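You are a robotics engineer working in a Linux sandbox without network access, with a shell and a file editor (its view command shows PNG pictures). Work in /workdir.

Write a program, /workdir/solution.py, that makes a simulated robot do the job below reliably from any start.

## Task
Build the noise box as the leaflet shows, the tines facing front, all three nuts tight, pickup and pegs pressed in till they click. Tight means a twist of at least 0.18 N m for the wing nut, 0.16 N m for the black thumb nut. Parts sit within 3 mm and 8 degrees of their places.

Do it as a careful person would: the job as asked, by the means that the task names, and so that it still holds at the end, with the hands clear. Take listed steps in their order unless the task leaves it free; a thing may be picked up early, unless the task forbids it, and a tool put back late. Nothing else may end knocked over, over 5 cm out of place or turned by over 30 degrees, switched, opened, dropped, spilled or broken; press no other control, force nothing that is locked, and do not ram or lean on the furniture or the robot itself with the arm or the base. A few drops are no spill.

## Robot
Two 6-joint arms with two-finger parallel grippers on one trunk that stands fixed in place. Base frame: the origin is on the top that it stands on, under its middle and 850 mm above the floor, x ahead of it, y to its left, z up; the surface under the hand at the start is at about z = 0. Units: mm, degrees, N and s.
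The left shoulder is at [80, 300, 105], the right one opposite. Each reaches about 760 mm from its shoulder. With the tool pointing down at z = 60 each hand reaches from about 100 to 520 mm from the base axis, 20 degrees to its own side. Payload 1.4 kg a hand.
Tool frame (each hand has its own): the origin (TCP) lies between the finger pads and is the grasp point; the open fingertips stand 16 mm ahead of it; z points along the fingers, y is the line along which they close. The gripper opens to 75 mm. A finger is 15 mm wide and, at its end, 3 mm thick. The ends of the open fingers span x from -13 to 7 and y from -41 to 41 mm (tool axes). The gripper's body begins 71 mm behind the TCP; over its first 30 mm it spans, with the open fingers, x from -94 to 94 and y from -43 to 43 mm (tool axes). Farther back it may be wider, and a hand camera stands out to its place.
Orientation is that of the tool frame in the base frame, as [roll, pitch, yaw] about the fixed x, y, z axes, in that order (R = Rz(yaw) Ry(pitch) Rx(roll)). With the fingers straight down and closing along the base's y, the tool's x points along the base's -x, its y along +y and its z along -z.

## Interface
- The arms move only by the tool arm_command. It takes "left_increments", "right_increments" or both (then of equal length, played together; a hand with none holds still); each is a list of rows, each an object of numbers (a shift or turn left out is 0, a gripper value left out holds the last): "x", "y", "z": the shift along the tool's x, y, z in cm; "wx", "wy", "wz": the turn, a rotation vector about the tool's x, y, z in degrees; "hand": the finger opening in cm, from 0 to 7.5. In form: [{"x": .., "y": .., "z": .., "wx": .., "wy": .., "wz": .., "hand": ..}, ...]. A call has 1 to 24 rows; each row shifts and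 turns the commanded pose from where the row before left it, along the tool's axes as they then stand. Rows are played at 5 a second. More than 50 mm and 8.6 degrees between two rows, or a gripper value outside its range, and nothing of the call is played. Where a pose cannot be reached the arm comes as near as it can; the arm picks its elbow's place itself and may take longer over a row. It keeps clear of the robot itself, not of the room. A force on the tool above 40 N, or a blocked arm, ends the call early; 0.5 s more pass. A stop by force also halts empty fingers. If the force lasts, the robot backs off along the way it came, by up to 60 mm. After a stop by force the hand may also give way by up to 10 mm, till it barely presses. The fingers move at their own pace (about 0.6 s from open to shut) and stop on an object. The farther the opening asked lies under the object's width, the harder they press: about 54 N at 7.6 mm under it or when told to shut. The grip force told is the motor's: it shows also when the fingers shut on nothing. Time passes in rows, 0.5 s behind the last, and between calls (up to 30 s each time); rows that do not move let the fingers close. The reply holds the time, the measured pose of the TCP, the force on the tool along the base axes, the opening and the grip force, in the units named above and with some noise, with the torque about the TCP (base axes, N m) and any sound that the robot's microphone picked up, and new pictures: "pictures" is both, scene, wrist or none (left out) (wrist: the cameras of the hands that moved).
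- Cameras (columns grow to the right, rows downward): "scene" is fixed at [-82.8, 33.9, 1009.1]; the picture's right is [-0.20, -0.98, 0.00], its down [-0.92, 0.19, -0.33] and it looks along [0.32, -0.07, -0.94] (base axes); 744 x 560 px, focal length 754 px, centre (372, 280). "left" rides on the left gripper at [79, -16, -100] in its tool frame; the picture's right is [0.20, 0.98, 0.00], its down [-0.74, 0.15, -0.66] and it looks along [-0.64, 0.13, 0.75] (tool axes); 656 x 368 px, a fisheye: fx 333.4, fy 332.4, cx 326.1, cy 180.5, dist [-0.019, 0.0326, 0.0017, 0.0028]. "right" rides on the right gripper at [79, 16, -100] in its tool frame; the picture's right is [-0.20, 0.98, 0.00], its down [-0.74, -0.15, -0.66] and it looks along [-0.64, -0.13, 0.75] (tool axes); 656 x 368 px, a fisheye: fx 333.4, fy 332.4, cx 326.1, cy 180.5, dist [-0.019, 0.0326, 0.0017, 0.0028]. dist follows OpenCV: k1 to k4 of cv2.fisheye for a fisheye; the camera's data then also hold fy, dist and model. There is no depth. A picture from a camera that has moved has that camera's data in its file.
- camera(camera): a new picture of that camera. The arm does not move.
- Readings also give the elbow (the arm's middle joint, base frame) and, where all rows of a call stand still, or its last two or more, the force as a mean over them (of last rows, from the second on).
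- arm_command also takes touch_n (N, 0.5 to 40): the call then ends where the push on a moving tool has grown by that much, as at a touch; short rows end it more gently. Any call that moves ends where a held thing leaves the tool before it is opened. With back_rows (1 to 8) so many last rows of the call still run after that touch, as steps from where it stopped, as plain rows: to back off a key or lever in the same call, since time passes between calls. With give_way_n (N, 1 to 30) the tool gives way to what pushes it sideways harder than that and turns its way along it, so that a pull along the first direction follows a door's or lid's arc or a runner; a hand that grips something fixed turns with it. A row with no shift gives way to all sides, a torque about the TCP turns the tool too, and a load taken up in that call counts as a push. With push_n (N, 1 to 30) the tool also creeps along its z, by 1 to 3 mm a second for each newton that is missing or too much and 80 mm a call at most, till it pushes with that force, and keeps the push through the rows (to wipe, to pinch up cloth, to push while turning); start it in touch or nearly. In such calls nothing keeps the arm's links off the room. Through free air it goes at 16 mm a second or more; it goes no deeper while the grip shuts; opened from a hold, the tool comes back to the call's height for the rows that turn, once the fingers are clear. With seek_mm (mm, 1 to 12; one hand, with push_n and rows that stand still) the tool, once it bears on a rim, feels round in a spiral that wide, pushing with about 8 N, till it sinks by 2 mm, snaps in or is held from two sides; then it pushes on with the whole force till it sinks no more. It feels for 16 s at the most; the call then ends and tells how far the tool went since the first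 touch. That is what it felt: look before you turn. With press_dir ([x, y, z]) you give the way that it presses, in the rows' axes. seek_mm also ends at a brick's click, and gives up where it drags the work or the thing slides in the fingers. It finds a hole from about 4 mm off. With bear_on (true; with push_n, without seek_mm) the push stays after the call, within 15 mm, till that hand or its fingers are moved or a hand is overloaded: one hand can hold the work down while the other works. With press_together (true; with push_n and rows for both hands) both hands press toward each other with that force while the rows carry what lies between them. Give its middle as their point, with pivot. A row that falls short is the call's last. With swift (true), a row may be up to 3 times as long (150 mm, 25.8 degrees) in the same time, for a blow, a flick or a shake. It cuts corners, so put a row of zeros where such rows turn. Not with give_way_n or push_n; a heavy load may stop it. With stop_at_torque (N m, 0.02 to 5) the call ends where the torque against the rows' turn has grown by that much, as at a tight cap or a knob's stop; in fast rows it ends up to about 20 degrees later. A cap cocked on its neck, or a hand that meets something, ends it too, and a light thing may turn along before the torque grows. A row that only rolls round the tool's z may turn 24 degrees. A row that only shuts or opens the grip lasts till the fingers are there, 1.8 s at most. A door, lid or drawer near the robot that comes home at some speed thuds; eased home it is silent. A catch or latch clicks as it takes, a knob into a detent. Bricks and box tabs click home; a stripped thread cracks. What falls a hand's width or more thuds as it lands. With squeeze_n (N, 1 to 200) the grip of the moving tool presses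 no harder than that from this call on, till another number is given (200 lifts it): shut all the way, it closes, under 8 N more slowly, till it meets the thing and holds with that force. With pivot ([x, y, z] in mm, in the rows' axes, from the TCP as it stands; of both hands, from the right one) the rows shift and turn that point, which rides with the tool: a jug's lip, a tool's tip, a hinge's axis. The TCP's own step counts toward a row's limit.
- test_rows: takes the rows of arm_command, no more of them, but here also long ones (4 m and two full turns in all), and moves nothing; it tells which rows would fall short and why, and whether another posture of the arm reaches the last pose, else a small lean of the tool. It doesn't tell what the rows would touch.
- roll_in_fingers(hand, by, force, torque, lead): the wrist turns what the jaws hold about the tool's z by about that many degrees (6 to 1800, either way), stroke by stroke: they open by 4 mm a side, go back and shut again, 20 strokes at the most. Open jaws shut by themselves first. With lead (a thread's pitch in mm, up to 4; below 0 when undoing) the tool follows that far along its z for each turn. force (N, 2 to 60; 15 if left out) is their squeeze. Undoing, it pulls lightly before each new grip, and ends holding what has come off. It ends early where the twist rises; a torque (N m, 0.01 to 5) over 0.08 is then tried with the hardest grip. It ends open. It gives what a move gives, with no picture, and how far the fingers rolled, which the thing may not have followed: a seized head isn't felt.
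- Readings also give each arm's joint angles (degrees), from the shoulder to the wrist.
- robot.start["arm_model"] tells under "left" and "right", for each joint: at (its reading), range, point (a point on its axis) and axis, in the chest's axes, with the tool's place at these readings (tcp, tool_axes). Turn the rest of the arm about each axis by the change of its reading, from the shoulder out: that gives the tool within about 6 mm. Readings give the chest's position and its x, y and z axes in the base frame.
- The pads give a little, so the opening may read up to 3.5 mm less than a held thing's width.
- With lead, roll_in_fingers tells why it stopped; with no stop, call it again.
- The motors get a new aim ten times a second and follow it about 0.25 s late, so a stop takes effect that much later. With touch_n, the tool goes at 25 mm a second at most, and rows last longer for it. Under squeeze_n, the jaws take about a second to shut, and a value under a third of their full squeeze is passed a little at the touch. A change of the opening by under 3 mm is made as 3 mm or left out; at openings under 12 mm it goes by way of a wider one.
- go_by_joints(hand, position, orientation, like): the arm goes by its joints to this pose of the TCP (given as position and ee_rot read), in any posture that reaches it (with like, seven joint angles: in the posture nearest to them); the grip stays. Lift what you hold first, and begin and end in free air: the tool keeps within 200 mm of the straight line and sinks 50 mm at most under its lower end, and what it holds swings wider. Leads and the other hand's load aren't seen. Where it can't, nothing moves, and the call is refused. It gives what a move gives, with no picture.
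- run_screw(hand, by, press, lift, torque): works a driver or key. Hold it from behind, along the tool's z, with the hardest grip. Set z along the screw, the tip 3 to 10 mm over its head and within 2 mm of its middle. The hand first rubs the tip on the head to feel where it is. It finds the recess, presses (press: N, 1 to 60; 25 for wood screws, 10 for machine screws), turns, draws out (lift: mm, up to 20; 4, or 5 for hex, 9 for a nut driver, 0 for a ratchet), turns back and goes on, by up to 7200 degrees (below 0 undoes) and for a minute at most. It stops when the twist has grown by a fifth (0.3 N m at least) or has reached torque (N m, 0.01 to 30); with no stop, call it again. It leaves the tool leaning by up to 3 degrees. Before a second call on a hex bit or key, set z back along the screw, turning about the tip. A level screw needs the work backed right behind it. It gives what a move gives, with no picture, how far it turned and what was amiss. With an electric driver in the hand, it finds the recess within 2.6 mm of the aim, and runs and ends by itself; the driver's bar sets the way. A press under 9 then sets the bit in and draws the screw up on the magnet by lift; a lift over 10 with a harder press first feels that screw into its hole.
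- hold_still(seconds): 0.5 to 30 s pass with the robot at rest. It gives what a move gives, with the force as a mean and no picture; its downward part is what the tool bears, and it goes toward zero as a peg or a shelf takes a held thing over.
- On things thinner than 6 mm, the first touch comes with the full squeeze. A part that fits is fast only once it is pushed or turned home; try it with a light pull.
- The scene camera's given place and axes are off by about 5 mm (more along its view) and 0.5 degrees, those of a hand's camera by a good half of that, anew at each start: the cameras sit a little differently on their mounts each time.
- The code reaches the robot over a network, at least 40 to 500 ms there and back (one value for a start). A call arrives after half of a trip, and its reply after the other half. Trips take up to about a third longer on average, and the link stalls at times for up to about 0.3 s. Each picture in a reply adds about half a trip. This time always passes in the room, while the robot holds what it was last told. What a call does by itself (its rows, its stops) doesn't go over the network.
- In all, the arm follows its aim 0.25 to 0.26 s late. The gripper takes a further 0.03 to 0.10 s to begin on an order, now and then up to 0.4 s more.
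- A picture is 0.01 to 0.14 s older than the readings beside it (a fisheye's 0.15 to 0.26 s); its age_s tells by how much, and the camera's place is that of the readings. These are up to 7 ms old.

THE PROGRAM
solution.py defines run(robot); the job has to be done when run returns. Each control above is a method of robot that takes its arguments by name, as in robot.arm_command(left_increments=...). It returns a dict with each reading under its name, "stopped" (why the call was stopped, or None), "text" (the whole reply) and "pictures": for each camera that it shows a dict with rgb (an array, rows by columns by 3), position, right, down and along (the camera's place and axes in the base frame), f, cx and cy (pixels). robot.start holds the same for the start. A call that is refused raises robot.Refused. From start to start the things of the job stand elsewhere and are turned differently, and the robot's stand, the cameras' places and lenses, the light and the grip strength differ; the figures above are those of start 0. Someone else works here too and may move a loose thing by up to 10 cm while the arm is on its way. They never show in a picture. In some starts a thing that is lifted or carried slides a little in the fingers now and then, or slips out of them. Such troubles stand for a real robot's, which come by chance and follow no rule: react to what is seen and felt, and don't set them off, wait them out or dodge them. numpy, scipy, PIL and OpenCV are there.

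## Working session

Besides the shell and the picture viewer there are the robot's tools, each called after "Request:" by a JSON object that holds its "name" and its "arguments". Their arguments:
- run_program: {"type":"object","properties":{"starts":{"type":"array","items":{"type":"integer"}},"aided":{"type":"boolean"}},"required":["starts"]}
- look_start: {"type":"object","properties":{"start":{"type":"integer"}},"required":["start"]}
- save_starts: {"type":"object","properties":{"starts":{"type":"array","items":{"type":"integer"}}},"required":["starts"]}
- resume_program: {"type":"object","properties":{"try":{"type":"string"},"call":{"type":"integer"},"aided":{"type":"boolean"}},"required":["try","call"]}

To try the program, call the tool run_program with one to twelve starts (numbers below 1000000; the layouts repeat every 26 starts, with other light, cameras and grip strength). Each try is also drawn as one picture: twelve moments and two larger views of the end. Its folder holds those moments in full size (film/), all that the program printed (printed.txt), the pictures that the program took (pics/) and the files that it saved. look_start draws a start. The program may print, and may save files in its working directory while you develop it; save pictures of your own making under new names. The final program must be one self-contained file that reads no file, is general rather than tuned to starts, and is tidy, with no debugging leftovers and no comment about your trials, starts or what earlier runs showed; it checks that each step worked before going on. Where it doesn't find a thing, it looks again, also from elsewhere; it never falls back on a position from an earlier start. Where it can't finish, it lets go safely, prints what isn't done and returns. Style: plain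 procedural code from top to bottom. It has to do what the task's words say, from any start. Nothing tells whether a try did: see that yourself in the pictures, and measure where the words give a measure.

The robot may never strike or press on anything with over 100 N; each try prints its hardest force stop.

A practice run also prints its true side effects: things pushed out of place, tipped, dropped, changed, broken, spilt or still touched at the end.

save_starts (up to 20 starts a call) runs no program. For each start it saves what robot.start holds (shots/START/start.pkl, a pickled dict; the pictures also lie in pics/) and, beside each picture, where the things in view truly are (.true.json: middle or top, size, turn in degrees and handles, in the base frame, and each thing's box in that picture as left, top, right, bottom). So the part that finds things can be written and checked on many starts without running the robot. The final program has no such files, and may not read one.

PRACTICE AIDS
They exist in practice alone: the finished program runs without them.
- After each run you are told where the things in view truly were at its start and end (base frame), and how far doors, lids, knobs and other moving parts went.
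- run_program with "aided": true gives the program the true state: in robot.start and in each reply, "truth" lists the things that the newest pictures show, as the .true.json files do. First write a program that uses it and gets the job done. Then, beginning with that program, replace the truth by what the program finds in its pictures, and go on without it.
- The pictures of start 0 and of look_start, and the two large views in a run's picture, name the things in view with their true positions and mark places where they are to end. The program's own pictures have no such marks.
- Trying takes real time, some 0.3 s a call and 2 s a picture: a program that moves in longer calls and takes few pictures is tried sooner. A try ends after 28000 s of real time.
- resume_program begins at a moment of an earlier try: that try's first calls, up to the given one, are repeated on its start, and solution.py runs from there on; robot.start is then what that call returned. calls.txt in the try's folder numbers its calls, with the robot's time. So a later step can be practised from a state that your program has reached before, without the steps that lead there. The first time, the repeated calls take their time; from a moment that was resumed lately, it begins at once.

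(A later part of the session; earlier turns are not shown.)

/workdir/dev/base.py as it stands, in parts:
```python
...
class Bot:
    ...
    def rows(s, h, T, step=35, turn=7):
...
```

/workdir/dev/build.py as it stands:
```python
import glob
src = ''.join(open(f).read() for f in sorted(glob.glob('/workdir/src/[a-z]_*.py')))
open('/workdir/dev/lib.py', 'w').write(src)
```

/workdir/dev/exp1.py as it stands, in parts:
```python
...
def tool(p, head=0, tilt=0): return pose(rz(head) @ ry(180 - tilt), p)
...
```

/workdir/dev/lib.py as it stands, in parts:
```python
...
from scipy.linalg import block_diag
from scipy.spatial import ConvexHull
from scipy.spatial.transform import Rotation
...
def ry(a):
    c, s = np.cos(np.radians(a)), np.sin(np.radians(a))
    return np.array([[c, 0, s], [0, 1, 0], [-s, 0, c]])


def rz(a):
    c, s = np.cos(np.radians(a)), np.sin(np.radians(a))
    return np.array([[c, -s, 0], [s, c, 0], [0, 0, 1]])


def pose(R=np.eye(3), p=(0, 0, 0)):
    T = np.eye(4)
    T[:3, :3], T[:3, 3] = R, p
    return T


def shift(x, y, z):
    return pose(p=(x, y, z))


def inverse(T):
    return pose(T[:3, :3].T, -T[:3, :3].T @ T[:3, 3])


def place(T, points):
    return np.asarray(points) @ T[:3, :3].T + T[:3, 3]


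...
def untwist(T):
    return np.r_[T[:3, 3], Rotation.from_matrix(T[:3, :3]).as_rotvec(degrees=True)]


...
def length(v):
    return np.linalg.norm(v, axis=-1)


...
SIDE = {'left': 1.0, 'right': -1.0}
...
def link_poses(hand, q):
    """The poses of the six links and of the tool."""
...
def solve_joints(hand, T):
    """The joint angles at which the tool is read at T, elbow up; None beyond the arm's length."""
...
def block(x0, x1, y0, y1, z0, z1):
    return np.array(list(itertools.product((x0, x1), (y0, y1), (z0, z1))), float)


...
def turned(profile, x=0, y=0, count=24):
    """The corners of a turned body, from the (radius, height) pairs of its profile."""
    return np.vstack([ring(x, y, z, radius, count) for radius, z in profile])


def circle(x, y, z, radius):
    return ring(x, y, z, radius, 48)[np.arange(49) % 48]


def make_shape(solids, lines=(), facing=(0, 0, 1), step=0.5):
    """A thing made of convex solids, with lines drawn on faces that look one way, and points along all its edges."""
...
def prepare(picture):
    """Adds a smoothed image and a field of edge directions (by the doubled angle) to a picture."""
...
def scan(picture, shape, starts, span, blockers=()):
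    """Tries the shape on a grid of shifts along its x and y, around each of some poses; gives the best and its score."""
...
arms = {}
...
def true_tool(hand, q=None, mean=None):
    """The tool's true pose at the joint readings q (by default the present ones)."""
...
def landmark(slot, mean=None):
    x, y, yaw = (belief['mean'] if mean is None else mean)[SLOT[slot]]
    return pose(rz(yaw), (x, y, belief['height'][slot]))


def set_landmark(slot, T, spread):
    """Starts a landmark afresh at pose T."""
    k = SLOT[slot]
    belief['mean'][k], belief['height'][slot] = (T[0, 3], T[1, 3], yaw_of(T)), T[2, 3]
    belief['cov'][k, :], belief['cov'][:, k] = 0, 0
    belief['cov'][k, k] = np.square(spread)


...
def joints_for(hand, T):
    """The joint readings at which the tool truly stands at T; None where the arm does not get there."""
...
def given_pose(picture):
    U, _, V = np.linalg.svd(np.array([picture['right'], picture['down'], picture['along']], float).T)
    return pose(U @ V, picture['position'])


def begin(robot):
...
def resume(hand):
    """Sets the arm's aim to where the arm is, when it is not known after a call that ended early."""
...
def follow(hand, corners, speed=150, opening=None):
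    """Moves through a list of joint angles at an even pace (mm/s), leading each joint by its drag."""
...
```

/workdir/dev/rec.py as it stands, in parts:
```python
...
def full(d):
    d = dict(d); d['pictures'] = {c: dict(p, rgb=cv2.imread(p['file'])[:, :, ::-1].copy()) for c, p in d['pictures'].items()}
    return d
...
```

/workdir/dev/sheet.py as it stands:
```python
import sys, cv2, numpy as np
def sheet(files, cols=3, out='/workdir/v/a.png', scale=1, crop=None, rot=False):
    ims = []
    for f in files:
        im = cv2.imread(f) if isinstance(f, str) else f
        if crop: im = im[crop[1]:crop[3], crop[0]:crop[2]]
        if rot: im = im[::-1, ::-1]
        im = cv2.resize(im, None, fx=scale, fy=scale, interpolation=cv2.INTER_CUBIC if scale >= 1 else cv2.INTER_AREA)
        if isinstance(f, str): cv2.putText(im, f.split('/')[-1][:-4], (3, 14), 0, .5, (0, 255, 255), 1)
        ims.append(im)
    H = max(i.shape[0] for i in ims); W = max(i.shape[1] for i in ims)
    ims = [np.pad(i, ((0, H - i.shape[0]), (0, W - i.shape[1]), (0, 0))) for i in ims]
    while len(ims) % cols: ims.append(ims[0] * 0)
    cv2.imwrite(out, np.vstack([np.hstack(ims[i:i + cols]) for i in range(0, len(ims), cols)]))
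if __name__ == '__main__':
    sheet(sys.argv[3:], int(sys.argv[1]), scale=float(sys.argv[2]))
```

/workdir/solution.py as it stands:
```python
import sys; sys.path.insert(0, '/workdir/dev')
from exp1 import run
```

View /workdir/start0/pics/000_scene.png

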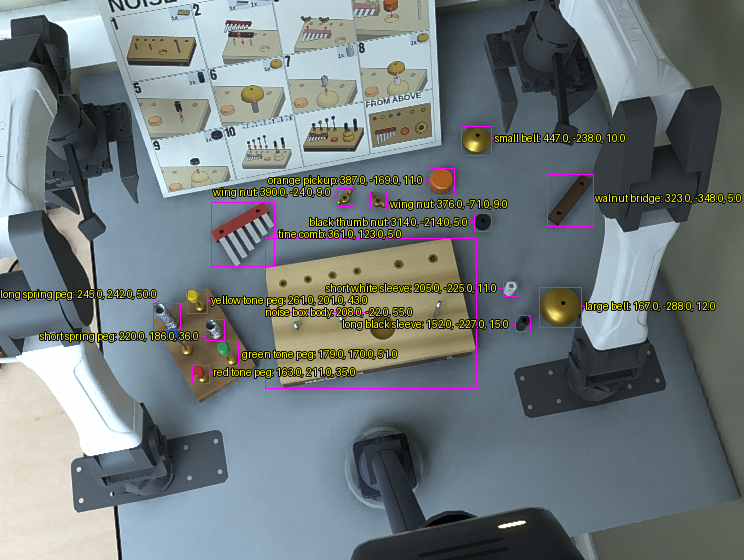

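```bash
cd /workdir; cat > src/c_parts.py <<'EOF'
# ---------------------------------------------------------------- the kit and the room

# The box's frame lies on its top, with x to the right and y to the back. A part's frame lies under its middle.
BOX_TOP, STUD_TIP, POST_TIP = 40.0, 27.5, 75.5
STUDS, POST, RECESS = ((-98, -12), (-38, -12)), (86, -28), (14, -30)
SOCKETS = {'red peg': -108, 'yellow peg': -74, 'green peg': -40, 'blue peg': -6, 'short spring': 52, 'long spring': 100}
SOCKET_ROW = 54
PEG_LENGTHS = {'red peg': 58, 'yellow peg': 74, 'green peg': 90, 'blue peg': 106, 'short spring': 60, 'long spring': 88}
STAND_HOLES = [(x, y, 6) for y in (-44, 0, 44) for x in (-22, 22)]
WING = ((7, 1), (14.3, 7), (15.8, 13.4), (13.4, 16.8), (8.7, 14.8), (5.6, 8.2))


def box_shape():
    bolts = [turned([(2.9, 0), (2.9, tip - 2.8), (1.7, tip)], *spot, 16)
             for spot, tip in zip((*STUDS, POST), (STUD_TIP, STUD_TIP, POST_TIP))]
    marks = [circle(x, SOCKET_ROW, 0, radius) for x in SOCKETS.values() for radius in ((5.6, 2.8), (6.6, 3.85))[x > 0]]
    return make_shape([block(-130, 130, -80, 80, -15, 0), block(-129.7, 129.7, -79.7, 79.7, -BOX_TOP, -15), *bolts],
                      [circle(*RECESS, 0, 17.17), *marks], step=1.0)


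def round_shape(profile, hole=3.1, count=32):
    return make_shape([turned(profile, count=count)], [circle(0, 0, profile[-1][1], hole)] if hole else [])


def bar_shape(width, height, extras=()):
    return make_shape([block(-44, 44, -width / 2, width / 2, 0, height), *extras],
                      [circle(x, 0, height, 3.3) for x in (-30, 30)])


def wing_nut_shape():
    wings = [np.array([(side * x, y, z) for x, z in WING for y in (-1.5, 1.5)]) for side in (1, -1)]
    return make_shape([turned([(6.7, 0), (6.7, 7.7), (5.7, 8.7)]), *wings], [circle(0, 0, 8.7, 3.0)])


def peg_shape(name):
    top = PEG_LENGTHS[name]
    if 'spring' in name:
        return make_shape([turned([(7.5, 19), (7.5, top)]), turned([(8, 12), (8, 19)]), turned([(3.5, 0), (3.5, 12)])])
    return make_shape([turned([(7.5, top - 15), (7.5, top - 1.5), (6, top)]), turned([(1.6, 25), (1.6, top - 15)], count=12),
                       turned([(6, 12), (6, 22), (3, 25)]), turned([(2.5, 0), (2.5, 12)], count=12)])


def finger_edges(opening):
    edge = np.array([(7.1, 22.9, -47.85), (7.35, 7.4, -11.4), (6.9, 2.8, 16), (6.9, 0, 16), (-4.9, 0, 15.9),
                     (-23.7, 0.4, -5.85), (-46.3, 2.1, -30.85)])
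    return make_shape([], [(edge + (0, opening / 2, 0)) * (1, side, 1) for side in (1, -1)], (0, 0, -1))


def gripper_shape(opening):
    knuckle = [(7.4, 0, -11), (7.4, 7.4, -11), (-28, 0, -11), (-28, 6, -11)]
    tip = [(7, 0, 16), (-5, 0, 16), (7, 3, 16), (-5, 3, 16)]
    root = [(7.4, 0, -71), (7.4, 26, -55), (7.4, 26, -71), (-85, 0, -71), (-85, 20, -71)]
    fingers = [(np.array(knuckle + end) + (0, opening / 2, 0)) * (1, side, 1) for end in (tip, root) for side in (1, -1)]
    return make_shape([*fingers, block(-94, -5, -60, 60, -101, -68)], step=50)


SHAPES = {
    'box': box_shape(),
    'stand': make_shape([block(-44, 44, -66, 66, 0, 18)], step=1.0),
    'leaflet': make_shape([np.array([(x, y, z) for x in (-210, 210) for y, z in ((0, 0), (148.5, 257), (297, 0))])], step=2.0),
    'bridge': bar_shape(20, 10),
    'comb': bar_shape(18, 9, [block(14 * k - 39, 14 * k - 31, 5 * k - 57, -9, 7.5, 9) for k in range(6)]),
    'left wing nut': wing_nut_shape(),
    'right wing nut': wing_nut_shape(),
    'pickup': round_shape([(16.8, 0), (16.8, 17.6), (15, 21)], hole=0),
    'black sleeve': round_shape([(7, 0), (7, 30)]),
    'large bell': round_shape([(28, 0), (28, 8), (24, 14), (18, 19.5), (11, 23), (5, 24)], count=48),
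    'white sleeve': round_shape([(7, 0), (7, 22)]),
    'small bell': round_shape([(22, 0), (22, 7), (19, 12), (14.5, 16.5), (9, 19.2), (5, 20)], count=48),
    'thumb nut': round_shape([(11.8, 0), (11.8, 10)]),
    **{name: peg_shape(name) for name in PEG_LENGTHS},
}

# Where each part ends in the box's frame, in the leaflet's order.
SEATS = {
    'bridge': (-68, -12, 0), 'comb': (-68, -12, 10), 'left wing nut': (*STUDS[0], 19), 'right wing nut': (*STUDS[1], 19),
    'pickup': (*RECESS, -10), 'black sleeve': (*POST, 0), 'large bell': (*POST, 10), 'white sleeve': (*POST, 34),
    'small bell': (*POST, 40), 'thumb nut': (*POST, 60), **{name: (x, SOCKET_ROW, -12) for name, x in SOCKETS.items()},
}

# Where the fingertips hold each part, in its own frame, and how wide it is there.
GRIPS = {
    'bridge': ((0, 0, 2), 20), 'comb': ((-7, -19, 2), 56), 'left wing nut': ((0, 0, 2), 13.4),
    'right wing nut': ((0, 0, 2), 13.4), 'pickup': ((0, 0, 11.5), 33.6), 'black sleeve': ((0, 0, 14), 14),
    'large bell': ((0, 0, 2), 56), 'white sleeve': ((0, 0, 8), 14), 'small bell': ((0, 0, 2), 44),
    'thumb nut': ((0, 0, 2), 23.6), **{name: ((0, 0, top - 17), 15) for name, top in PEG_LENGTHS.items()},
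}

ROOM = make_shape([block(-300, 900, -520, -420, 0, 900), block(690, 800, -500, 800, 0, 900), block(430, 800, 350, 700, 0, 300),
                   turned([(55, 0), (55, 60)]), turned([(35, 0), (35, 900)])], step=100)
ARM_BASE = make_shape([block(-38, 38, -103, 103, 0, 22), turned([(52, 0), (52, 150)])], step=100)

things = {}
mounted = {}


def layout():
    """The pose of every thing that is known and is not in a hand."""
    box = landmark('box')
    return {'box': box, **things, **{name: box @ T for name, T in mounted.items()}}


EOF
cat > src/g_planning.py <<'EOF'
# ---------------------------------------------------------------- planning

PARKED = np.array([0.0, -25, 75, 130 - 90, 90, 0])


def tool_pose(tips, heading, tilt):
    """The pose with the fingertips at a point, the camera facing one way and the fingers leaning that way."""
    return pose(rz(heading) @ ry(180 - tilt), tips) @ shift(-1, 0, -16)


def azimuth_of(hand, point):
    return np.degrees(np.arctan2(point[1] - 300 * SIDE[hand], point[0] - 60))


def hand_balls(hand, opening):
    """Balls (x, y, z, radius) in the tool's frame that cover the fingers, the gripper's body and the camera."""
    balls = []
    for z in np.linspace(16, -68, 15):
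        thickness = np.interp(-z, (-16, 11, 55), (3, 7.4, 26))
        back = np.interp(-z, (-16, 6, 71), (-5, -24, -85))
        balls += [(x, side * (opening / 2 + y), z, 0) for x in np.linspace(back, 7.4, int((7.4 - back) / 7) + 2)
                  for y in (0, thickness) for side in (1, -1)]
    balls += [(x, y, -86, 16) for x in range(-80, 0, 17) for y in range(-40, 41, 20)]
    balls += [(-44, 0, z, 40) for z in (-115, -150, -185)] + [(x, -12 * SIDE[hand], -128, 24) for x in (10, 35, 60)]
    return np.array(balls + [(79, -16 * SIDE[hand], -106, 26)], float)


def load_balls(name, T):
    points = SHAPES[name]['points']
    points = place(T, points[SHAPES[name]['rank'] < 120 / len(points)])
    return np.c_[points, np.zeros(len(points))]


def arm_balls(links):
    """Balls along the upper arm (the first six), the forearm and the wrist."""
    joints = links[1:5, :3, 3]
    points = np.vstack([np.linspace(a, b, count) for a, b, count in zip(joints, joints[1:], (6, 7, 2))])
    return np.c_[points, np.full(len(points), 45.0)]


def obstacles(hand, ignore=()):
    """What an arm has to keep off: solids as (planes, lowest corner, highest corner), and the balls of the other arm."""
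    placed = [(SHAPES[name], T) for name, T in layout().items() if name not in ignore] + [(ROOM, np.eye(4))]
    solids = []
    for shape, T in placed:
        for corners, planes in zip(shape['solids'], shape['planes']):
            corners = place(T, corners)
            solids.append((planes @ inverse(T), corners.min(0), corners.max(0)))
    other = 'left' if hand == 'right' else 'right'
    links = link_poses(other, arms[other]['q'])
    body = hand_balls(other, 75)[::-3]
    return solids, np.vstack([arm_balls(links), np.c_[place(links[6], body[:, :3]), body[:, 3] + 8]])


def clearance(hand, q, balls, around, most=40.0):
    """The least room between the obstacles and the arm at readings q, with these balls on its tool."""
    solids, other_arm = around
    own_arm = arm_balls(link_poses(hand, q))
    on_tool = np.c_[place(true_tool(hand, q), balls[:, :3]), balls[:, 3]]
    every = np.vstack([on_tool, own_arm[2:]])
    centres, radii = every[:, :3], every[:, 3]
    low, high = (centres - radii[:, None]).min(0) - most, (centres + radii[:, None]).max(0) + most
    room = most
    for planes, first, last in solids:
        if (first < high).all() and (last > low).all():
            outside = length(np.maximum(np.maximum(first - centres, centres - last), 0)) - radii
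            near = outside < room
            if near.any():
                beyond = (centres[near] @ planes[:, :3].T + planes[:, 3]).max(1) - radii[near]
                room = min(room, np.where(beyond < 0, beyond, np.maximum(beyond, outside[near])).min())
    base = np.array([(60, 300 * SIDE[hand] + y, z, radius) for y, z, radius in
                     ((0, 30, 55), (0, 90, 55), (-70, -15, 45), (70, -15, 45))])
    for mine, theirs in ((every, other_arm), (on_tool, np.vstack([own_arm[:6], base]))):
        room = min(room, (cdist(mine[:, :3], theirs[:, :3]) - mine[:, 3:] - theirs[:, 3]).min() - 10)
    return room


def raised(hand, T, height):
    """Joint angles for the tool that much over pose T, with the fingers leaning outward as far as that needs."""
    azimuth = azimuth_of(hand, T[:3, 3])
    for lean in range(0, 61, 4):
        q = joints_for(hand, pose(rz(azimuth) @ ry(-lean) @ rz(-azimuth) @ T[:3, :3], T[:3, 3] + (0, 0, height)))
        if q is not None:
            return q
    return None


def carried_balls(hand):
    load = arms[hand]['load']
    balls = hand_balls(hand, arms[hand]['opening'])
    return np.vstack([balls, load_balls(load['name'], load['pose'])]) if load else balls


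def route(hand, goal):
    """The corners of a roomy and short way to the joint angles of the goal; None if there is none."""
    start, balls, around = arms[hand]['q'], carried_balls(hand), obstacles(hand)
    least = min(clearance(hand, start, balls, around), clearance(hand, goal, balls, around), 12) - 3
    leave, arrive = ([q] + [raised(hand, true_tool(hand, q), height) for height in (35, 80, 140)] for q in (start, goal))
    drawn_in = [np.r_[q[0], PARKED[1:5], q[5]] for q in (start, goal)]
    nodes = [q for q in leave + drawn_in + arrive[::-1] if q is not None]
    best = [(0.0, [])]
    for k, end in enumerate(nodes[1:], 1):
        choices = [(np.inf, [])]
        for (cost, corners), begin_at in zip(best, nodes[:k]):
            span = 5 * np.abs(end - begin_at).max()
            steps = np.linspace(begin_at, end, int(span / 22) + 2)
            cost += span + 20
            for q in steps[1:]:
                if cost >= min(choices, key=lambda choice: choice[0])[0]:
                    break
                room = min(clearance(hand, q, balls, around), place(true_tool(hand, q), balls[:, :3])[:, 2].min() + 10)
                cost += np.inf if room < least else (40 - room) ** 2 * 0.006 * span / (len(steps) - 1)
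            choices.append((cost, corners + [end]))
        best.append(min(choices, key=lambda choice: choice[0]))
    return best[-1][1] if np.isfinite(best[-1][0]) else None


def travel(hand, goal, opening=None):
    corners = None if goal is None else route(hand, goal)
    return corners is not None and follow(hand, corners, 150, opening)


def site_cost(hand, T, balls, around, rise):
    """How awkward it is to come straight down on pose T from that much over it."""
    path = [joints_for(hand, shift(0, 0, height) @ T) for height in (-4, rise / 2, rise)]
    if any(q is None for q in path):
        return np.inf
    room = min(clearance(hand, q, balls, around, 20) for q in [joints_for(hand, T)] + path[1:])
    if room < 2:
        return np.inf
    return 150 / room + (path[0][5] / 60) ** 2 + max(length(T[:2, 3] - (60, 300 * SIDE[hand])) - 380, 0) / 40


def open_width(name):
    return min(GRIPS[name][1] + 22, 75)


def seat_pose(name, height=0):
    return landmark('box') @ shift(*SEATS[name]) @ shift(0, 0, height)


def entry_height(name):
    """How high over its seat a part is when it meets its bolt or hole."""
    x, y, z = SEATS[name]
    return {STUDS[0][1]: STUD_TIP, POST[1]: POST_TIP}.get(y, 0) - z


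def plan_grip(name):
    """The best hand for a part, the tool's pose in the part's frame, and how the part is turned on its seat."""
    tips, width = GRIPS[name]
    anyhow = range(0, 360, 15)
    headings = {'bridge': (0, 180), 'comb': (0, 180)}.get(name, (0, 180) if 'wing' in name else anyhow)
    beside = [other for other in mounted if SEATS[other][1] == SEATS[name][1] != SOCKET_ROW]
    best = (np.inf, None)
    for hand in SIDE:
        at_pick, at_seat = obstacles(hand, [name]), obstacles(hand, [name, 'box', *beside])
        wide, narrow = hand_balls(hand, open_width(name)), hand_balls(hand, width + 10)
        for tilt in (0, 8, 16, 24, 32):
            lean_cost = (tilt / 8) ** 2 * 0.7
            if lean_cost + 15 > best[0]:
                break
            picks = {h: site_cost(hand, things[name] @ tool_pose(tips, h, tilt), wide, at_pick, 25) for h in headings}
            if min(picks.values()) == np.inf:
                continue
            seats = {h: site_cost(hand, seat_pose(name) @ tool_pose(tips, h, tilt), narrow, at_seat, entry_height(name) + 12)
                     for h in (headings if name in ('bridge', 'comb') else anyhow)}
            for a, b in itertools.product(picks, seats):
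                cost = picks[a] + seats[b] + lean_cost
                if cost < best[0] and (a == b or name != 'comb'):
                    best = (cost, {'hand': hand, 'grip': tool_pose(tips, a, tilt), 'turn': b - a,
                                   'info': (round(picks[a], 1), round(seats[b], 1), tilt, a, b)})
    return best[1]


EOF
sed -i 's/^from scipy.spatial import ConvexHull/from scipy.spatial import ConvexHull\nfrom scipy.spatial.distance import cdist/' src/a_geometry.py
python3 dev/build.py
cat > dev/tru.py <<'EOF'
from lib import *
import lib, pickle, json
np.set_printoptions(precision=2, suppress=True, linewidth=200)
TN = {'walnut bridge': 'bridge', 'tine comb': 'comb', 'orange pickup': 'pickup', 'long black sleeve': 'black sleeve', 'short white sleeve': 'white sleeve', 'black thumb nut': 'thumb nut', 'large bell': 'large bell', 'small bell': 'small bell',
      'red tone peg': 'red peg', 'yellow tone peg': 'yellow peg', 'green tone peg': 'green peg', 'blue tone peg': 'blue peg', 'short spring peg': 'short spring', 'long spring peg': 'long spring'}
HOLE = {'red peg': 0, 'green peg': 1, 'blue peg': 2, 'short spring': 3, 'long spring': 4, 'yellow peg': 5}
def true_things(truth):
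    out = {}; wings = []
    for t in truth:
        T = pose(rz(t['yaw']), t['centre'][:2] + [t['foot_top_z'][0]])
        if t['name'] == 'noise box body': out['box'] = shift(0, 0, 40) @ T
        elif t['name'] == 'wing nut': wings.append(T)
        elif t['name'] in TN: out[TN[t['name']]] = T @ shift(0, 24, 0) if t['name'] == 'tine comb' else T
    for n, T in zip(('left wing nut', 'right wing nut'), sorted(wings, key=lambda T: -T[1, 3])): out[n] = T
    return out
def add_stand(out):
    have = [n for n in HOLE if n in out]
    A = np.array([STAND_HOLES[HOLE[n]][:2] for n in have], float); B = np.array([out[n][:2, 3] for n in have]); a, b = A - A.mean(0), B - B.mean(0)
    yaw = np.degrees(np.arctan2((a[:, 0] * b[:, 1] - a[:, 1] * b[:, 0]).sum(), (a * b).sum())); R = rz(yaw)
    S = pose(R, np.r_[B.mean(0) - R[:2, :2] @ A.mean(0), 0]); out['stand'] = S
    err = max(length(place(S, STAND_HOLES[HOLE[n]])[:2] - out[n][:2, 3]) for n in have)
    for n in HOLE: out.setdefault(n, S @ shift(*STAND_HOLES[HOLE[n]]))
    return err
def shot(s):
    d = pickle.load(open(f'/workdir/shots/{s}/start.pkl', 'rb')); tr = []
    for c in ('scene', 'left', 'right'):
        for t in json.load(open(f'/workdir/shots/{s}/pics/000_{c}.true.json'))['things']:
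            if not any(u['name'] == t['name'] and u['centre'] == t['centre'] for u in tr): tr.append(t)
    return d, true_things(tr)
class Fake:
    def __init__(s, d): s.start = d
def find_leaflet(d):
    p = prepare(d['pictures']['scene']); C = inverse(given_pose(p))
    X, sc = scan(p, SHAPES['leaflet'], [C @ pose(rz(-90 + t), (x, y, 0)) for t in (-3, 0, 3) for x in (450, 520) for y in (-140, -70, 0, 70, 140)], 40)
    return inverse(C) @ X, sc
EOF
cat > dev/p1.py <<'EOF'
from tru import *
import time, sys
for s in map(int, sys.argv[1:]):
    d, T = shot(s); err = add_stand(T); begin(Fake(d)); things.clear(); mounted.clear()
    set_landmark('box', T.pop('box'), (1, 1, 1)); things.update(T); things['leaflet'], sc = find_leaflet(d)
    for h in SIDE: arms[h]['q'] = PARKED
    print(s, 'stand err', round(err, 1), 'leaflet', things['leaflet'][:2, 3], round(sc, 2), [n for n in SEATS if n not in things]); t = time.time(); out = []
    for n in SEATS:
        if n in things:
            P = plan_grip(n); out.append(f"{n[:7]}:{P['hand'][0] + str([float(x) for x in P['info'][:3]]) if P else None}"); del things[n]
        mounted[n] = shift(*SEATS[n])
    print('  ', ' '.join(out).replace(', ', ','), round(time.time() - t, 1))
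print(link_poses('right', PARKED)[:, :3, 3], link_poses('right', PARKED)[6, :3, 2])
EOF
cd dev; python3 p1.py 0 1 2
```

```text
0 stand err 0.5 leaflet [453.33  26.67] 0.78 []
   bridge:r[8.4,7.6,32.0] comb:l[7.9,7.7,0.0] left wi:r[10.6,8.1,0.0] right w:r[7.8,7.5,0.0] pickup:r[7.5,7.5,16.0] black s:r[18.3,7.5,0.0] large b:None white s:r[7.8,7.5,0.0] small b:r[9.1,7.5,0.0] thumb n:r[7.5,7.5,0.0] red peg:l[36.4,7.5,24.0] yellow :l[8.6,7.9,0.0] green p:l[7.5,8.4,0.0] blue pe:l[7.6,7.8,8.0] short s:l[7.8,8.6,8.0] long sp:l[7.7,9.6,16.0] 10.5
1 stand err 0.6 leaflet [450.   -86.67] 0.61 []
   bridge:r[8.7,8.3,0.0] comb:l[18.9,7.6,0.0] left wi:l[9.7,7.5,16.0] right w:r[7.8,7.5,8.0] pickup:r[7.5,7.7,16.0] black s:r[10.7,7.5,8.0] large b:r[47.8,7.5,0.0] white s:r[8.9,7.5,0.0] small b:r[7.5,7.5,0.0] thumb n:r[9.9,7.5,0.0] red peg:l[17.3,7.5,0.0] yellow :l[8.8,7.8,0.0] green p:l[7.9,7.7,0.0] blue pe:l[7.5,7.7,8.0] short s:l[8.0,8.5,8.0] long sp:l[7.5,9.6,16.0] 9.9
2 stand err 0.2 leaflet [ 558.58 -178.58] 0.37 []
   bridge:r[10.6,8.1,0.0] comb:l[9.5,7.8,0.0] left wi:r[9.8,8.5,8.0] right w:r[8.1,7.5,0.0] pickup:r[7.7,7.6,16.0] black s:r[7.5,7.5,0.0] large b:None white s:r[7.5,7.5,0.0] small b:r[7.5,7.5,0.0] thumb n:r[9.2,7.5,0.0] red peg:l[19.4,7.5,32.0] yellow :l[8.9,8.0,0.0] green p:l[7.6,8.4,8.0] blue pe:l[7.5,9.0,16.0] short s:l[8.0,9.8,16.0] long sp:l[7.5,10.5,24.0] 8.8
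[[  60.   -300.      0.  ]
 [  80.   -300.    105.  ]
 [ -31.57 -300.    344.27]
 [ 117.54 -300.    547.71]
 [ 191.54 -300.    547.71]
 [ 191.54 -300.    547.71]
 [ 357.74 -300.    503.71]] [1. 0. 0.]
```

```bash
cd /workdir/dev; cat > p2.py <<'EOF'
from tru import *
for s in range(26):
    d, T = shot(s); add_stand(T); o = []
    for n, X in T.items():
        for h in SIDE:
            v = X[:2, 3] - (60, 300 * SIDE[h])
            if length(v) < 165 and n != 'stand': o.append(f'{n} r{length(v):.0f} az{azimuth_of(h, X[:3,3]):.0f}')
    print(s, o, [n for n in SEATS if n not in T])
EOF
python3 p2.py; ls ../runs/007_start0/pics | head -80 | tr '\n' ' '
```

```text
0 ['black sleeve r117 az38', 'large bell r108 az6', 'white sleeve r163 az27', 'red peg r136 az-41', 'blue peg r162 az-27'] []
1 ['black sleeve r147 az42', 'large bell r123 az10', 'red peg r147 az-8', 'green peg r142 az-25'] []
2 ['large bell r113 az23'] []
3 ['large bell r158 az-6', 'red peg r135 az-12', 'green peg r153 az-28'] []
4 ['black sleeve r110 az38', 'large bell r159 az-12', 'thumb nut r164 az16', 'red peg r144 az-8', 'green peg r157 az-24'] []
5 ['large bell r110 az22', 'red peg r161 az-42'] []
6 ['large bell r106 az1'] []
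7 ['large bell r136 az-6', 'white sleeve r157 az26'] []
8 ['black sleeve r139 az37', 'large bell r129 az8', 'red peg r156 az-32'] []
9 ['large bell r129 az-2', 'red peg r132 az-32', 'green peg r155 az-47'] []
10 ['black sleeve r121 az30'] []
11 ['black sleeve r150 az30', 'large bell r100 az-9'] []
12 ['short spring r163 az-36', 'red peg r107 az-25', 'green peg r126 az-44', 'blue peg r149 az-20'] []
13 ['red peg r141 az-29'] []
14 ['large bell r115 az15', 'red peg r145 az-13'] []
15 ['large bell r149 az5', 'red peg r135 az-53'] []
16 ['large bell r127 az38', 'red peg r158 az-24'] []
17 ['black sleeve r101 az40', 'large bell r157 az4', 'red peg r158 az-22'] []
18 ['black sleeve r123 az34', 'white sleeve r156 az18', 'red peg r125 az-47', 'green peg r163 az-56', 'blue peg r156 az-33'] []
19 ['black sleeve r130 az60', 'green peg r156 az-23', 'red peg r161 az-8'] []
20 ['large bell r111 az20'] []
21 ['black sleeve r157 az16', 'large bell r113 az-12'] []
22 ['large bell r132 az1', 'red peg r123 az-28', 'green peg r149 az-43', 'blue peg r163 az-20'] []
23 ['large bell r109 az8', 'white sleeve r151 az33'] []
24 ['black sleeve r160 az33', 'red peg r123 az-36', 'green peg r153 az-49', 'blue peg r161 az-27'] []
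25 ['large bell r91 az7', 'white sleeve r103 az43'] []
000_left.json 000_left.png 000_right.json 000_right.png 000_scene.json 000_scene.png 007_left.json 007_left.png 010_left.json 010_left.png 012_left.json 012_left.png 015_left.json 015_left.png 017_left.json 017_left.png 020_left.json 020_left.png 023_left.json 023_left.png 027_left.json 027_left.png 031_left.json 031_left.png 034_left.json 034_left.png 038_left.json 038_left.png 042_left.json 042_left.png 045_left.json 045_left.png 047_left.json 047_left.png 051_left.json 051_left.png 054_left.json 054_left.png 058_left.json 058_left.png 060_left.json 060_left.png 064_left.json 064_left.png 067_left.json 067_left.png 071_left.json 071_left.png 073_left.json 073_left.png 077_left.json 077_left.png 080_left.json 080_left.png 085_left.json 085_left.png 088_left.json 088_left.png 092_left.json 092_left.png 095_left.json 095_left.png 099_left.json 099_left.png 103_left.json 103_left.png 129_left.json 129_left.png 132_left.json 132_left.png 136_left.json 136_left.png 139_left.json 139_left.png 142_left.json 142_left.png 146_left.json 146_left.png 171_left.json 171_left.png 
```

```bash
cd /workdir; python3 - <<'EOF'
import cv2, numpy as np
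ims=[]
for s in (0,2,3,9):
    im=cv2.imread(f'shots/{s}/pics/000_scene.png')
    im=(255*(im/255.)**.7).astype(np.uint8)
    ims.append(cv2.resize(im[240:460,490:710],None,fx=2.2,fy=2.2,interpolation=cv2.INTER_CUBIC))
cv2.imwrite('v/a.png',np.vstack([np.hstack(ims[:2]),np.hstack(ims[2:])]))
EOF
```

```text
(no output)
```

View /workdir/v/a.png

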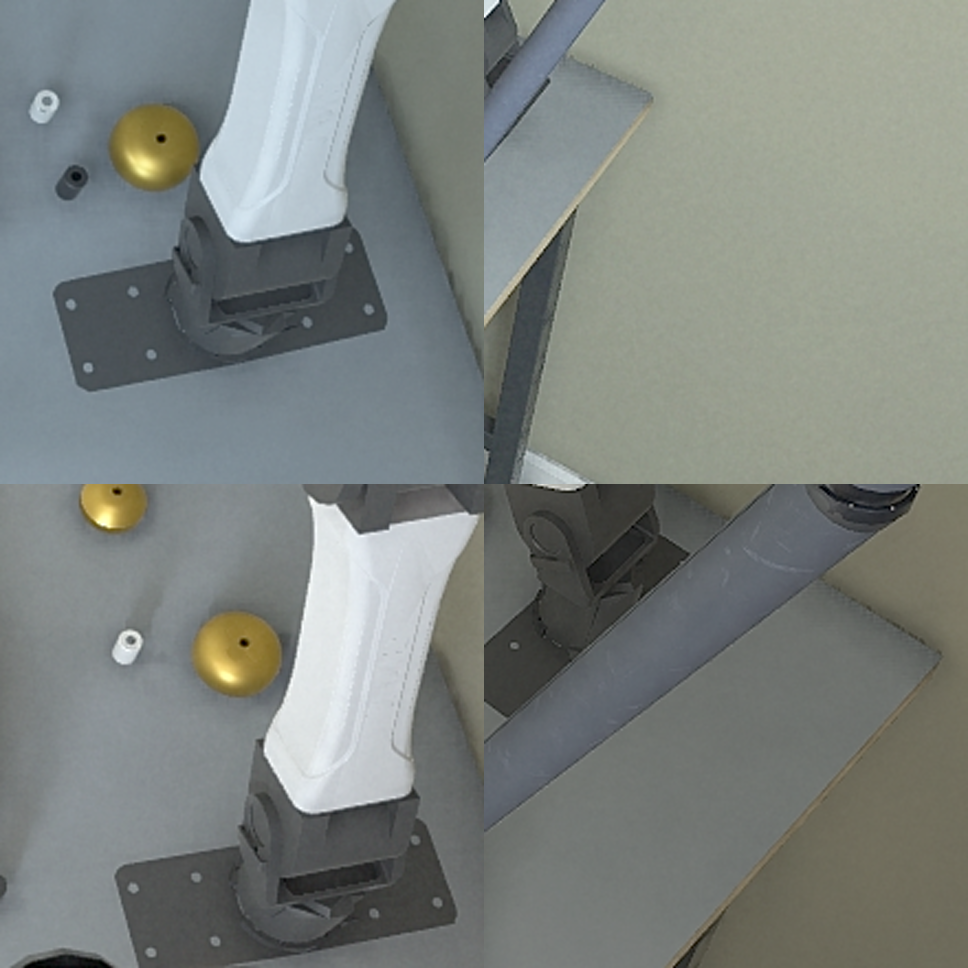

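```bash
cd /workdir/dev; python3 - <<'EOF'
from tru import *
for s in range(26):
    d, T = shot(s); p = d['pictures']['scene']; print(s, np.array(p['position']), np.array(p['along']), np.array(p['right']), round(p['f']), p['rgb'].shape, end=' | ' if s % 2 == 0 else '\n')
EOF
cat > exp2.py <<'EOF'
from tru import *
def run(robot):
    begin(robot); h = 'right'; resume(h); follow(h, [solve_joints(h, tool_pose((260, -300, 90), 0, 0))]); f = open('log.txt', 'w'); out = []
    A = link_poses(h, arms[h]['aim'])[-1]
    for r in (85, 100, 115, 130, 150):
        for head in (-110, -90, -60, -30, 0, 30, 60, 90, 110):
            line = ''
            for tilt in (-48, -40, -32, -24, -16, -8, 0, 16):
                T = tool_pose((60 + r, -300, 2), head, tilt); q = solve_joints(h, T)
                if q is None or (q < JOINT_LOW).any() or (q > JOINT_HIGH).any(): line += ' j'; continue
                P = [A, shift(260 - T[0, 3], 0, 40) @ T, shift(0, 0, 40) @ T, T]; rows = []
                for a, b in zip(P, P[1:]): rows.append(dict(zip(('x', 'y', 'z', 'wx', 'wy', 'wz'), (untwist(inverse(a) @ b) / (10, 10, 10, 1, 1, 1)).tolist())))
                t = robot.test_rows(right_increments=rows)['text']; print(r, head, tilt, q, t, file=f); ok = 'would fall short' not in t; line += ' +' if ok else ' .'; out.append((r, head, tilt, q, t))
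            print(r, head, line)
    pickle.dump(out, open('out.pkl', 'wb'))
EOF
cd ..; printf "import sys; sys.path.insert(0, '/workdir/dev')\nfrom exp2 import run\n" > solution.py
```

```text
0 [ -82.8   33.9 1009.1] [ 0.32 -0.07 -0.94] [-0.2  -0.98  0.  ] 754 (560, 744, 3) | 1 [ -91.  -131.2 1007.3] [ 0.27  0.14 -0.95] [ 0.45 -0.89  0.  ] 639 (560, 744, 3)
2 [-496.4  972.7 1334.6] [ 0.43 -0.6  -0.68] [-0.81 -0.58  0.  ] 769 (560, 744, 3) | 3 [-148.7   70.4 1008.6] [ 0.43 -0.07 -0.9 ] [-0.17 -0.99  0.  ] 769 (560, 744, 3)
4 [-195.5  829.   970.2] [ 0.34 -0.66 -0.67] [-0.89 -0.46  0.  ] 769 (560, 744, 3) | 5 [-55.3  56.4 971.6] [ 0.35 -0.05 -0.93] [-0.13 -0.99  0.  ] 739 (560, 744, 3)
6 [-70.9 -34.3 961.6] [ 0.37  0.06 -0.93] [ 0.15 -0.99  0.  ] 719 (560, 744, 3) | 7 [-50.3 114.4 975.4] [ 0.33 -0.11 -0.94] [-0.31 -0.95  0.  ] 720 (560, 744, 3)
8 [  24.8   -9.2 1037.4] [ 0.18  0.02 -0.98] [ 0.09 -1.    0.  ] 645 (560, 744, 3) | 9 [-264.2  368.6  912.4] [ 0.44 -0.45 -0.78] [-0.71 -0.7   0.  ] 769 (560, 744, 3)
10 [-174.7  327.   880.7] [ 0.44 -0.44 -0.78] [-0.71 -0.7   0.  ] 696 (560, 744, 3) | 11 [  37.6    5.6 1024.3] [ 0.18  0.   -0.98] [ 0.02 -1.    0.  ] 690 (560, 744, 3)
12 [ -19.5  149.  1005.8] [ 0.27 -0.14 -0.95] [-0.45 -0.89  0.  ] 624 (560, 744, 3) | 13 [ -13.7  -26.3 1047.9] [ 0.22  0.05 -0.97] [ 0.22 -0.97  0.  ] 684 (560, 744, 3)
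14 [-87.3 -93.8 996.4] [ 0.33  0.14 -0.93] [ 0.4  -0.92  0.  ] 675 (560, 744, 3) | 15 [-82.4 403.9 905.2] [ 0.34 -0.47 -0.82] [-0.81 -0.59  0.  ] 723 (560, 744, 3)
16 [  39.6   14.8 1053. ] [ 0.17  0.   -0.99] [ 0.02 -1.    0.  ] 631 (560, 744, 3) | 17 [-119.7  108.7 1023.8] [ 0.37 -0.12 -0.92] [-0.31 -0.95  0.  ] 765 (560, 744, 3)
18 [  -0.9   63.7 1044.1] [ 0.21 -0.1  -0.97] [-0.41 -0.91  0.  ] 632 (560, 744, 3) | 19 [-239.2  380.8  860.5] [ 0.46 -0.49 -0.74] [-0.73 -0.69  0.  ] 751 (560, 744, 3)
20 [ 101.4  136.9 1014.2] [ 0.14 -0.18 -0.97] [-0.8 -0.6  0. ] 632 (560, 744, 3) | 21 [-148.8  298.6  860.3] [ 0.38 -0.42 -0.82] [-0.74 -0.67  0.  ] 744 (560, 744, 3)
22 [ -58.   150.1 1043.5] [ 0.29 -0.15 -0.94] [-0.47 -0.89  0.  ] 681 (560, 744, 3) | 23 [-113.2 -139.   972.6] [ 0.37  0.2  -0.91] [ 0.47 -0.88  0.  ] 751 (560, 744, 3)
24 [  8.9 214.1 977.6] [ 0.2  -0.26 -0.94] [-0.79 -0.61  0.  ] 608 (560, 744, 3) | 25 [-15.  132.8 981.3] [ 0.29 -0.19 -0.94] [-0.56 -0.83  0.  ] 688 (560, 744, 3)
```

Request:
{"name": "run_program", "arguments": {"starts": [0], "aided": true}}

```text
start 0: the program ran to its end; ended at 154 s after 362 calls; force stops 0; side effects: none; picture: runs/013_start0/film.png
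truly, at the start (base frame, mm): noise box body middle [208.0, -22.0, 55.0], turned -92.0 degrees; walnut bridge middle [323.0, -348.0, 5.0], turned -50.0 degrees; tine comb middle [361.0, 123.0, 5.0], turned -69.0 degrees; long black sleeve middle [152.0, -227.0, 15.0], turned -116.0 degrees; large bell middle [167.0, -288.0, 12.0], turned -103.0 degrees; short white sleeve middle [205.0, -225.0, 11.0], turned -102.0 degrees; small bell middle [447.0, -238.0, 10.0], turned -80.0 degrees; wing nut middle [390.0, -24.0, 9.0], turned -53.0 degrees; wing nut middle [376.0, -71.0, 9.0], turned 29.0 degrees; orange pickup middle [387.0, -169.0, 11.0], turned -111.0 degrees; black thumb nut middle [314.0, -214.0, 5.0], turned -69.0 degrees; short spring peg middle [220.0, 186.0, 36.0], turned -69.0 degrees; long spring peg middle [245.0, 242.0, 50.0], turned -69.0 degrees; red tone peg middle [163.0, 211.0, 35.0], turned -69.0 degrees; yellow tone peg middle [261.0, 201.0, 43.0], turned -69.0 degrees; green tone peg middle [179.0, 170.0, 51.0], turned -69.0 degrees
truly, at the end (base frame, mm): noise box body middle [208.0, -22.0, 55.0], turned -92.0 degrees; walnut bridge middle [323.0, -348.0, 5.0], turned -50.0 degrees; tine comb middle [361.0, 123.0, 5.0], turned -69.0 degrees; long black sleeve middle [152.0, -227.0, 15.0], turned -116.0 degrees; large bell middle [167.0, -288.0, 12.0], turned -103.0 degrees; short white sleeve middle [205.0, -225.0, 11.0], turned -102.0 degrees; small bell middle [447.0, -238.0, 10.0], turned -80.0 degrees; wing nut middle [390.0, -24.0, 9.0], turned -53.0 degrees; wing nut middle [376.0, -71.0, 9.0], turned 29.0 degrees; orange pickup middle [387.0, -169.0, 11.0], turned -111.0 degrees; black thumb nut middle [314.0, -214.0,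 5.0], turned -69.0 degrees; short spring peg middle [220.0, 186.0, 36.0], turned -69.0 degrees; long spring peg middle [245.0, 242.0, 50.0], turned -69.0 degrees; red tone peg middle [163.0, 211.0, 35.0], turned -69.0 degrees; yellow tone peg middle [261.0, 201.0, 43.0], turned -69.0 degrees; green tone peg middle [179.0, 170.0, 51.0], turned -69.0 degrees
85 -110  . . . . . . . .
85 -90  . . . . . . . .
85 -60  + + + . . . . .
85 -30  . + + + + . . .
85 0  . + . . . . . .
85 30  . + . . . . . .
85 60  + . . . . . . .
85 90  . . . . . . . .
85 110  . . . . . . . .
100 -110  . . . . . . . .
100 -90  . . . . . . . .
100 -60  + + + + + . . .
100 -30  . + + + + + . .
100 0  . + + . . . . .
100 30  . + + . . . . .
100 60  + + . . . . . .
100 90  . . . . . . . .
100 110  . . . . . . . .
115 -110  . . . . . . . .
115 -90  + + . . . . . .
115 -60  + + + + + + . .
115 -30  . + + + + + + .
115 0  . + + + . . . .
115 30  . + + + . . . .
115 60  + + + + + + . .
115 90  + + . . . . . .
115 110  . . . . . . . .
130 -110  . . . . . . . .
130 -90  + + + + + . . .
130 -60  + + + + + + + .
130 -30  . + + + + + + +
130 0  . + + + + . . .
130 30  . + + + . . . .
130 60  + + + + + + + .
130 90  + + + + + + . .
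130 110  . . . . . . . .
150 -110  + + + + + + + +
150 -90  + + + + + + + +
150 -60  + + + + + + + +
150 -30  . + + + + + + +
150 0  . + + + + + . .
150 30  . + + + + + . .
150 60  + + + + + + + +
150 90  + + + + + + + +
150 110  + + + + + + + +
```

```bash
cd /workdir/runs/013_start0; sed -n '1,12p' log.txt | cut -c1-420; grep -o "would fall short.*" log.txt | sed 's/[0-9]\+/N/g' | sort | uniq -c | sort -rn | head; grep -c . log.txt; grep -A3 '^100 0 -16' log.txt | cut -c1-500
```

```text
85 -110 -48 [-79.65  13.57 149.86  60.35  67.95  21.39] right hand would fall short: row 2, 3 (row 2: the arm would meet the robot's body; short by 52.0 mm and 0.0 degrees; no clear posture reaches the last pose from here)
85 -110 -40 [-76.9    2.08 152.54  60.48  69.45  26.54] right hand would fall short: row 2, 3 (row 2: the arm would meet the robot's body; short by 52.0 mm and 0.0 degrees; no clear posture reaches the last pose from here)
85 -110 -32 [-72.91  -9.62 154.66  61.46  71.36  32.67] right hand would fall short: row 2, 3 (row 2: the arm would meet the robot's body; short by 51.0 mm and 0.0 degrees; no clear posture reaches the last pose from here)
85 -110 -24 [-67.16 -21.16 156.13  63.11  73.95  40.27] right hand would fall short: row 2, 3 (row 2: the arm would meet the robot's body; short by 54.0 mm and 0.0 degrees; no clear posture reaches the last pose from here)
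85 -110 -16 [-58.88 -31.84 156.92  65.12  77.61  50.01] right hand would fall short: row 2, 3 (row 2: the arm would meet the robot's body; short by 54.0 mm and 0.0 degrees; no clear posture reaches the last pose from here)
85 -110 -8 [-47.09 -40.54 157.04  67.16  82.88  62.69] right hand would fall short: row 2, 3 (row 2: the arm would meet the robot's body; short by 54.0 mm and 0.0 degrees; no clear posture reaches the last pose from here)
85 -110 0 [-31.28 -45.67 156.55  69.12  90.    78.72] right hand would fall short: row 2, 3 (row 2: the arm would meet the robot's body; short by 53.0 mm and 0.0 degrees; no clear posture reaches the last pose from here)
85 -110 16 [  4.28 -40.78 154.1   73.41 104.55 115.14] right hand would fall short: row 2, 3 (row 2: the arm would meet the robot's body; short by 45.0 mm and 0.0 degrees; no clear posture reaches the last pose from here)
85 -90 -48 [-62.82  18.2  143.04  63.42  70.15  18.96] right hand would fall short: row 2, 3 (row 2: the arm would meet the robot's body; short by 22.0 mm and 0.0 degrees; no clear posture reaches the last pose from here; it does with the tool turned by [0.0, 20.0, 22.0] degrees about the base axes)
85 -90 -40 [-60.72   7.93 146.14  62.13  71.68  23.25] right hand would fall short: row 2, 3 (row 2: the arm would meet the robot's body; short by 29.0 mm and 0.0 degrees; no clear posture reaches the last pose from here; it does with the tool turned by [0.0, 23.0, 19.0] degrees about the base axes)
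85 -90 -32 [-57.75  -2.58 148.91  61.52  73.57  28.15] right hand would fall short: row 2, 3 (row 2: the arm would meet the robot's body; short by 36.0 mm and 0.0 degrees; no clear posture reaches the last pose from here; it does with the tool turned by [0.0, 25.0, 16.0] degrees about the base axes)
85 -90 -24 [-53.58 -13.17 151.26  61.62  76.03  33.98] right hand would fall short: row 2, 3 (row 2: the arm would meet the robot's body; short by 41.0 mm and 0.0 degrees; no clear posture reaches the last pose from here; it does with the tool turned by [0.0, 27.0, 12.0] degrees about the base axes)
     47 would fall short: row N, N (row N: the arm would meet the robot's body; short by N.N mm and N.N degrees; no clear posture reaches the last pose from here; it does with the tool turned by [N.N, N.N, N.N] degrees about the base axes)
     39 would fall short: row N, N (row N: the arm would meet the robot's body; short by N.N mm and N.N degrees; no clear posture reaches the last pose from here)
     33 would fall short: row N, N (row N: the arm would meet the robot's body; short by N.N mm and N.N degrees; no clear posture reaches the last pose from here; it does with the tool turned by [-N.N, N.N, -N.N] degrees about the base axes)
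     28 would fall short: row N, N (row N: the arm would meet the robot's body; short by N.N mm and N.N degrees; no clear posture reaches the last pose from here; it does with the tool turned by [-N.N, N.N, N.N] degrees about the base axes)
     20 would fall short: row N (row N: the arm would meet the robot's body; short by N.N mm and N.N degrees; no clear posture reaches the last pose from here; it does with the tool turned by [-N.N, N.N, N.N] degrees about the base axes)
     11 would fall short: row N (row N: joint N at its end (N is at the shoulder); short by N.N mm and N.N degrees; another posture of the arm reaches the last pose)
      5 would fall short: row N, N (row N: the arm would meet the robot's body; short by N.N mm and N.N degrees; no clear posture reaches the last pose from here; it does with the tool turned by [N.N, N.N, -N.N] degrees about the base axes)
      4 would fall short: row N, N (row N: the arm would meet the robot's body; short by N.N mm and N.N degrees; another posture of the arm reaches the last pose)
      4 would fall short: row N, N (row N: joint N at its end (N is at the shoulder); short by N.N mm and N.N degrees; another posture of the arm reaches the last pose)
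      4 would fall short: row N (row N: the arm would meet the robot's body; short by N.N mm and N.N degrees; another posture of the arm reaches the last pose)
360
100 0 -16 [  0.    -4.54 139.93  60.6   90.    -0.  ] right hand would fall short: row 2, 3 (row 2: the arm would meet the robot's body; short by 6.0 mm and 0.0 degrees; no clear posture reaches the last pose from here; it does with the tool turned by [-10.0, 11.0, 3.0] degrees about the base axes)
100 0 -8 [  0.   -14.53 144.43  58.1   90.    -0.  ] right hand would fall short: row 2, 3 (row 2: the arm would meet the robot's body; short by 24.0 mm and 0.0 degrees; no clear posture reaches the last pose from here; it does with the tool turned by [-21.0, 21.0, 3.0] degrees about the base axes)
100 0 0 [  0.   -25.15 148.79  56.36  90.    -0.  ] right hand would fall short: row 2, 3 (row 2: the arm would meet the robot's body; short by 46.0 mm and 0.0 degrees; no clear posture reaches the last pose from here; it does with the tool turned by [-21.0, 21.0, 0.0] degrees about the base axes)
100 0 16 [  0.   -48.91 156.72  56.18  90.    -0.  ] right hand would fall short: row 2, 3 (row 2: the arm would meet the robot's body; short by 87.0 mm and 0.0 degrees; no clear posture reaches the last pose from here)
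```

```bash
cd /workdir; python3 dev/sheet.py 3 0.7 shots/2/pics/000_scene.png shots/4/pics/000_scene.png shots/9/pics/000_scene.png shots/19/pics/000_scene.png shots/21/pics/000_scene.png shots/25/pics/000_scene.png
```

```text
(no output)
```

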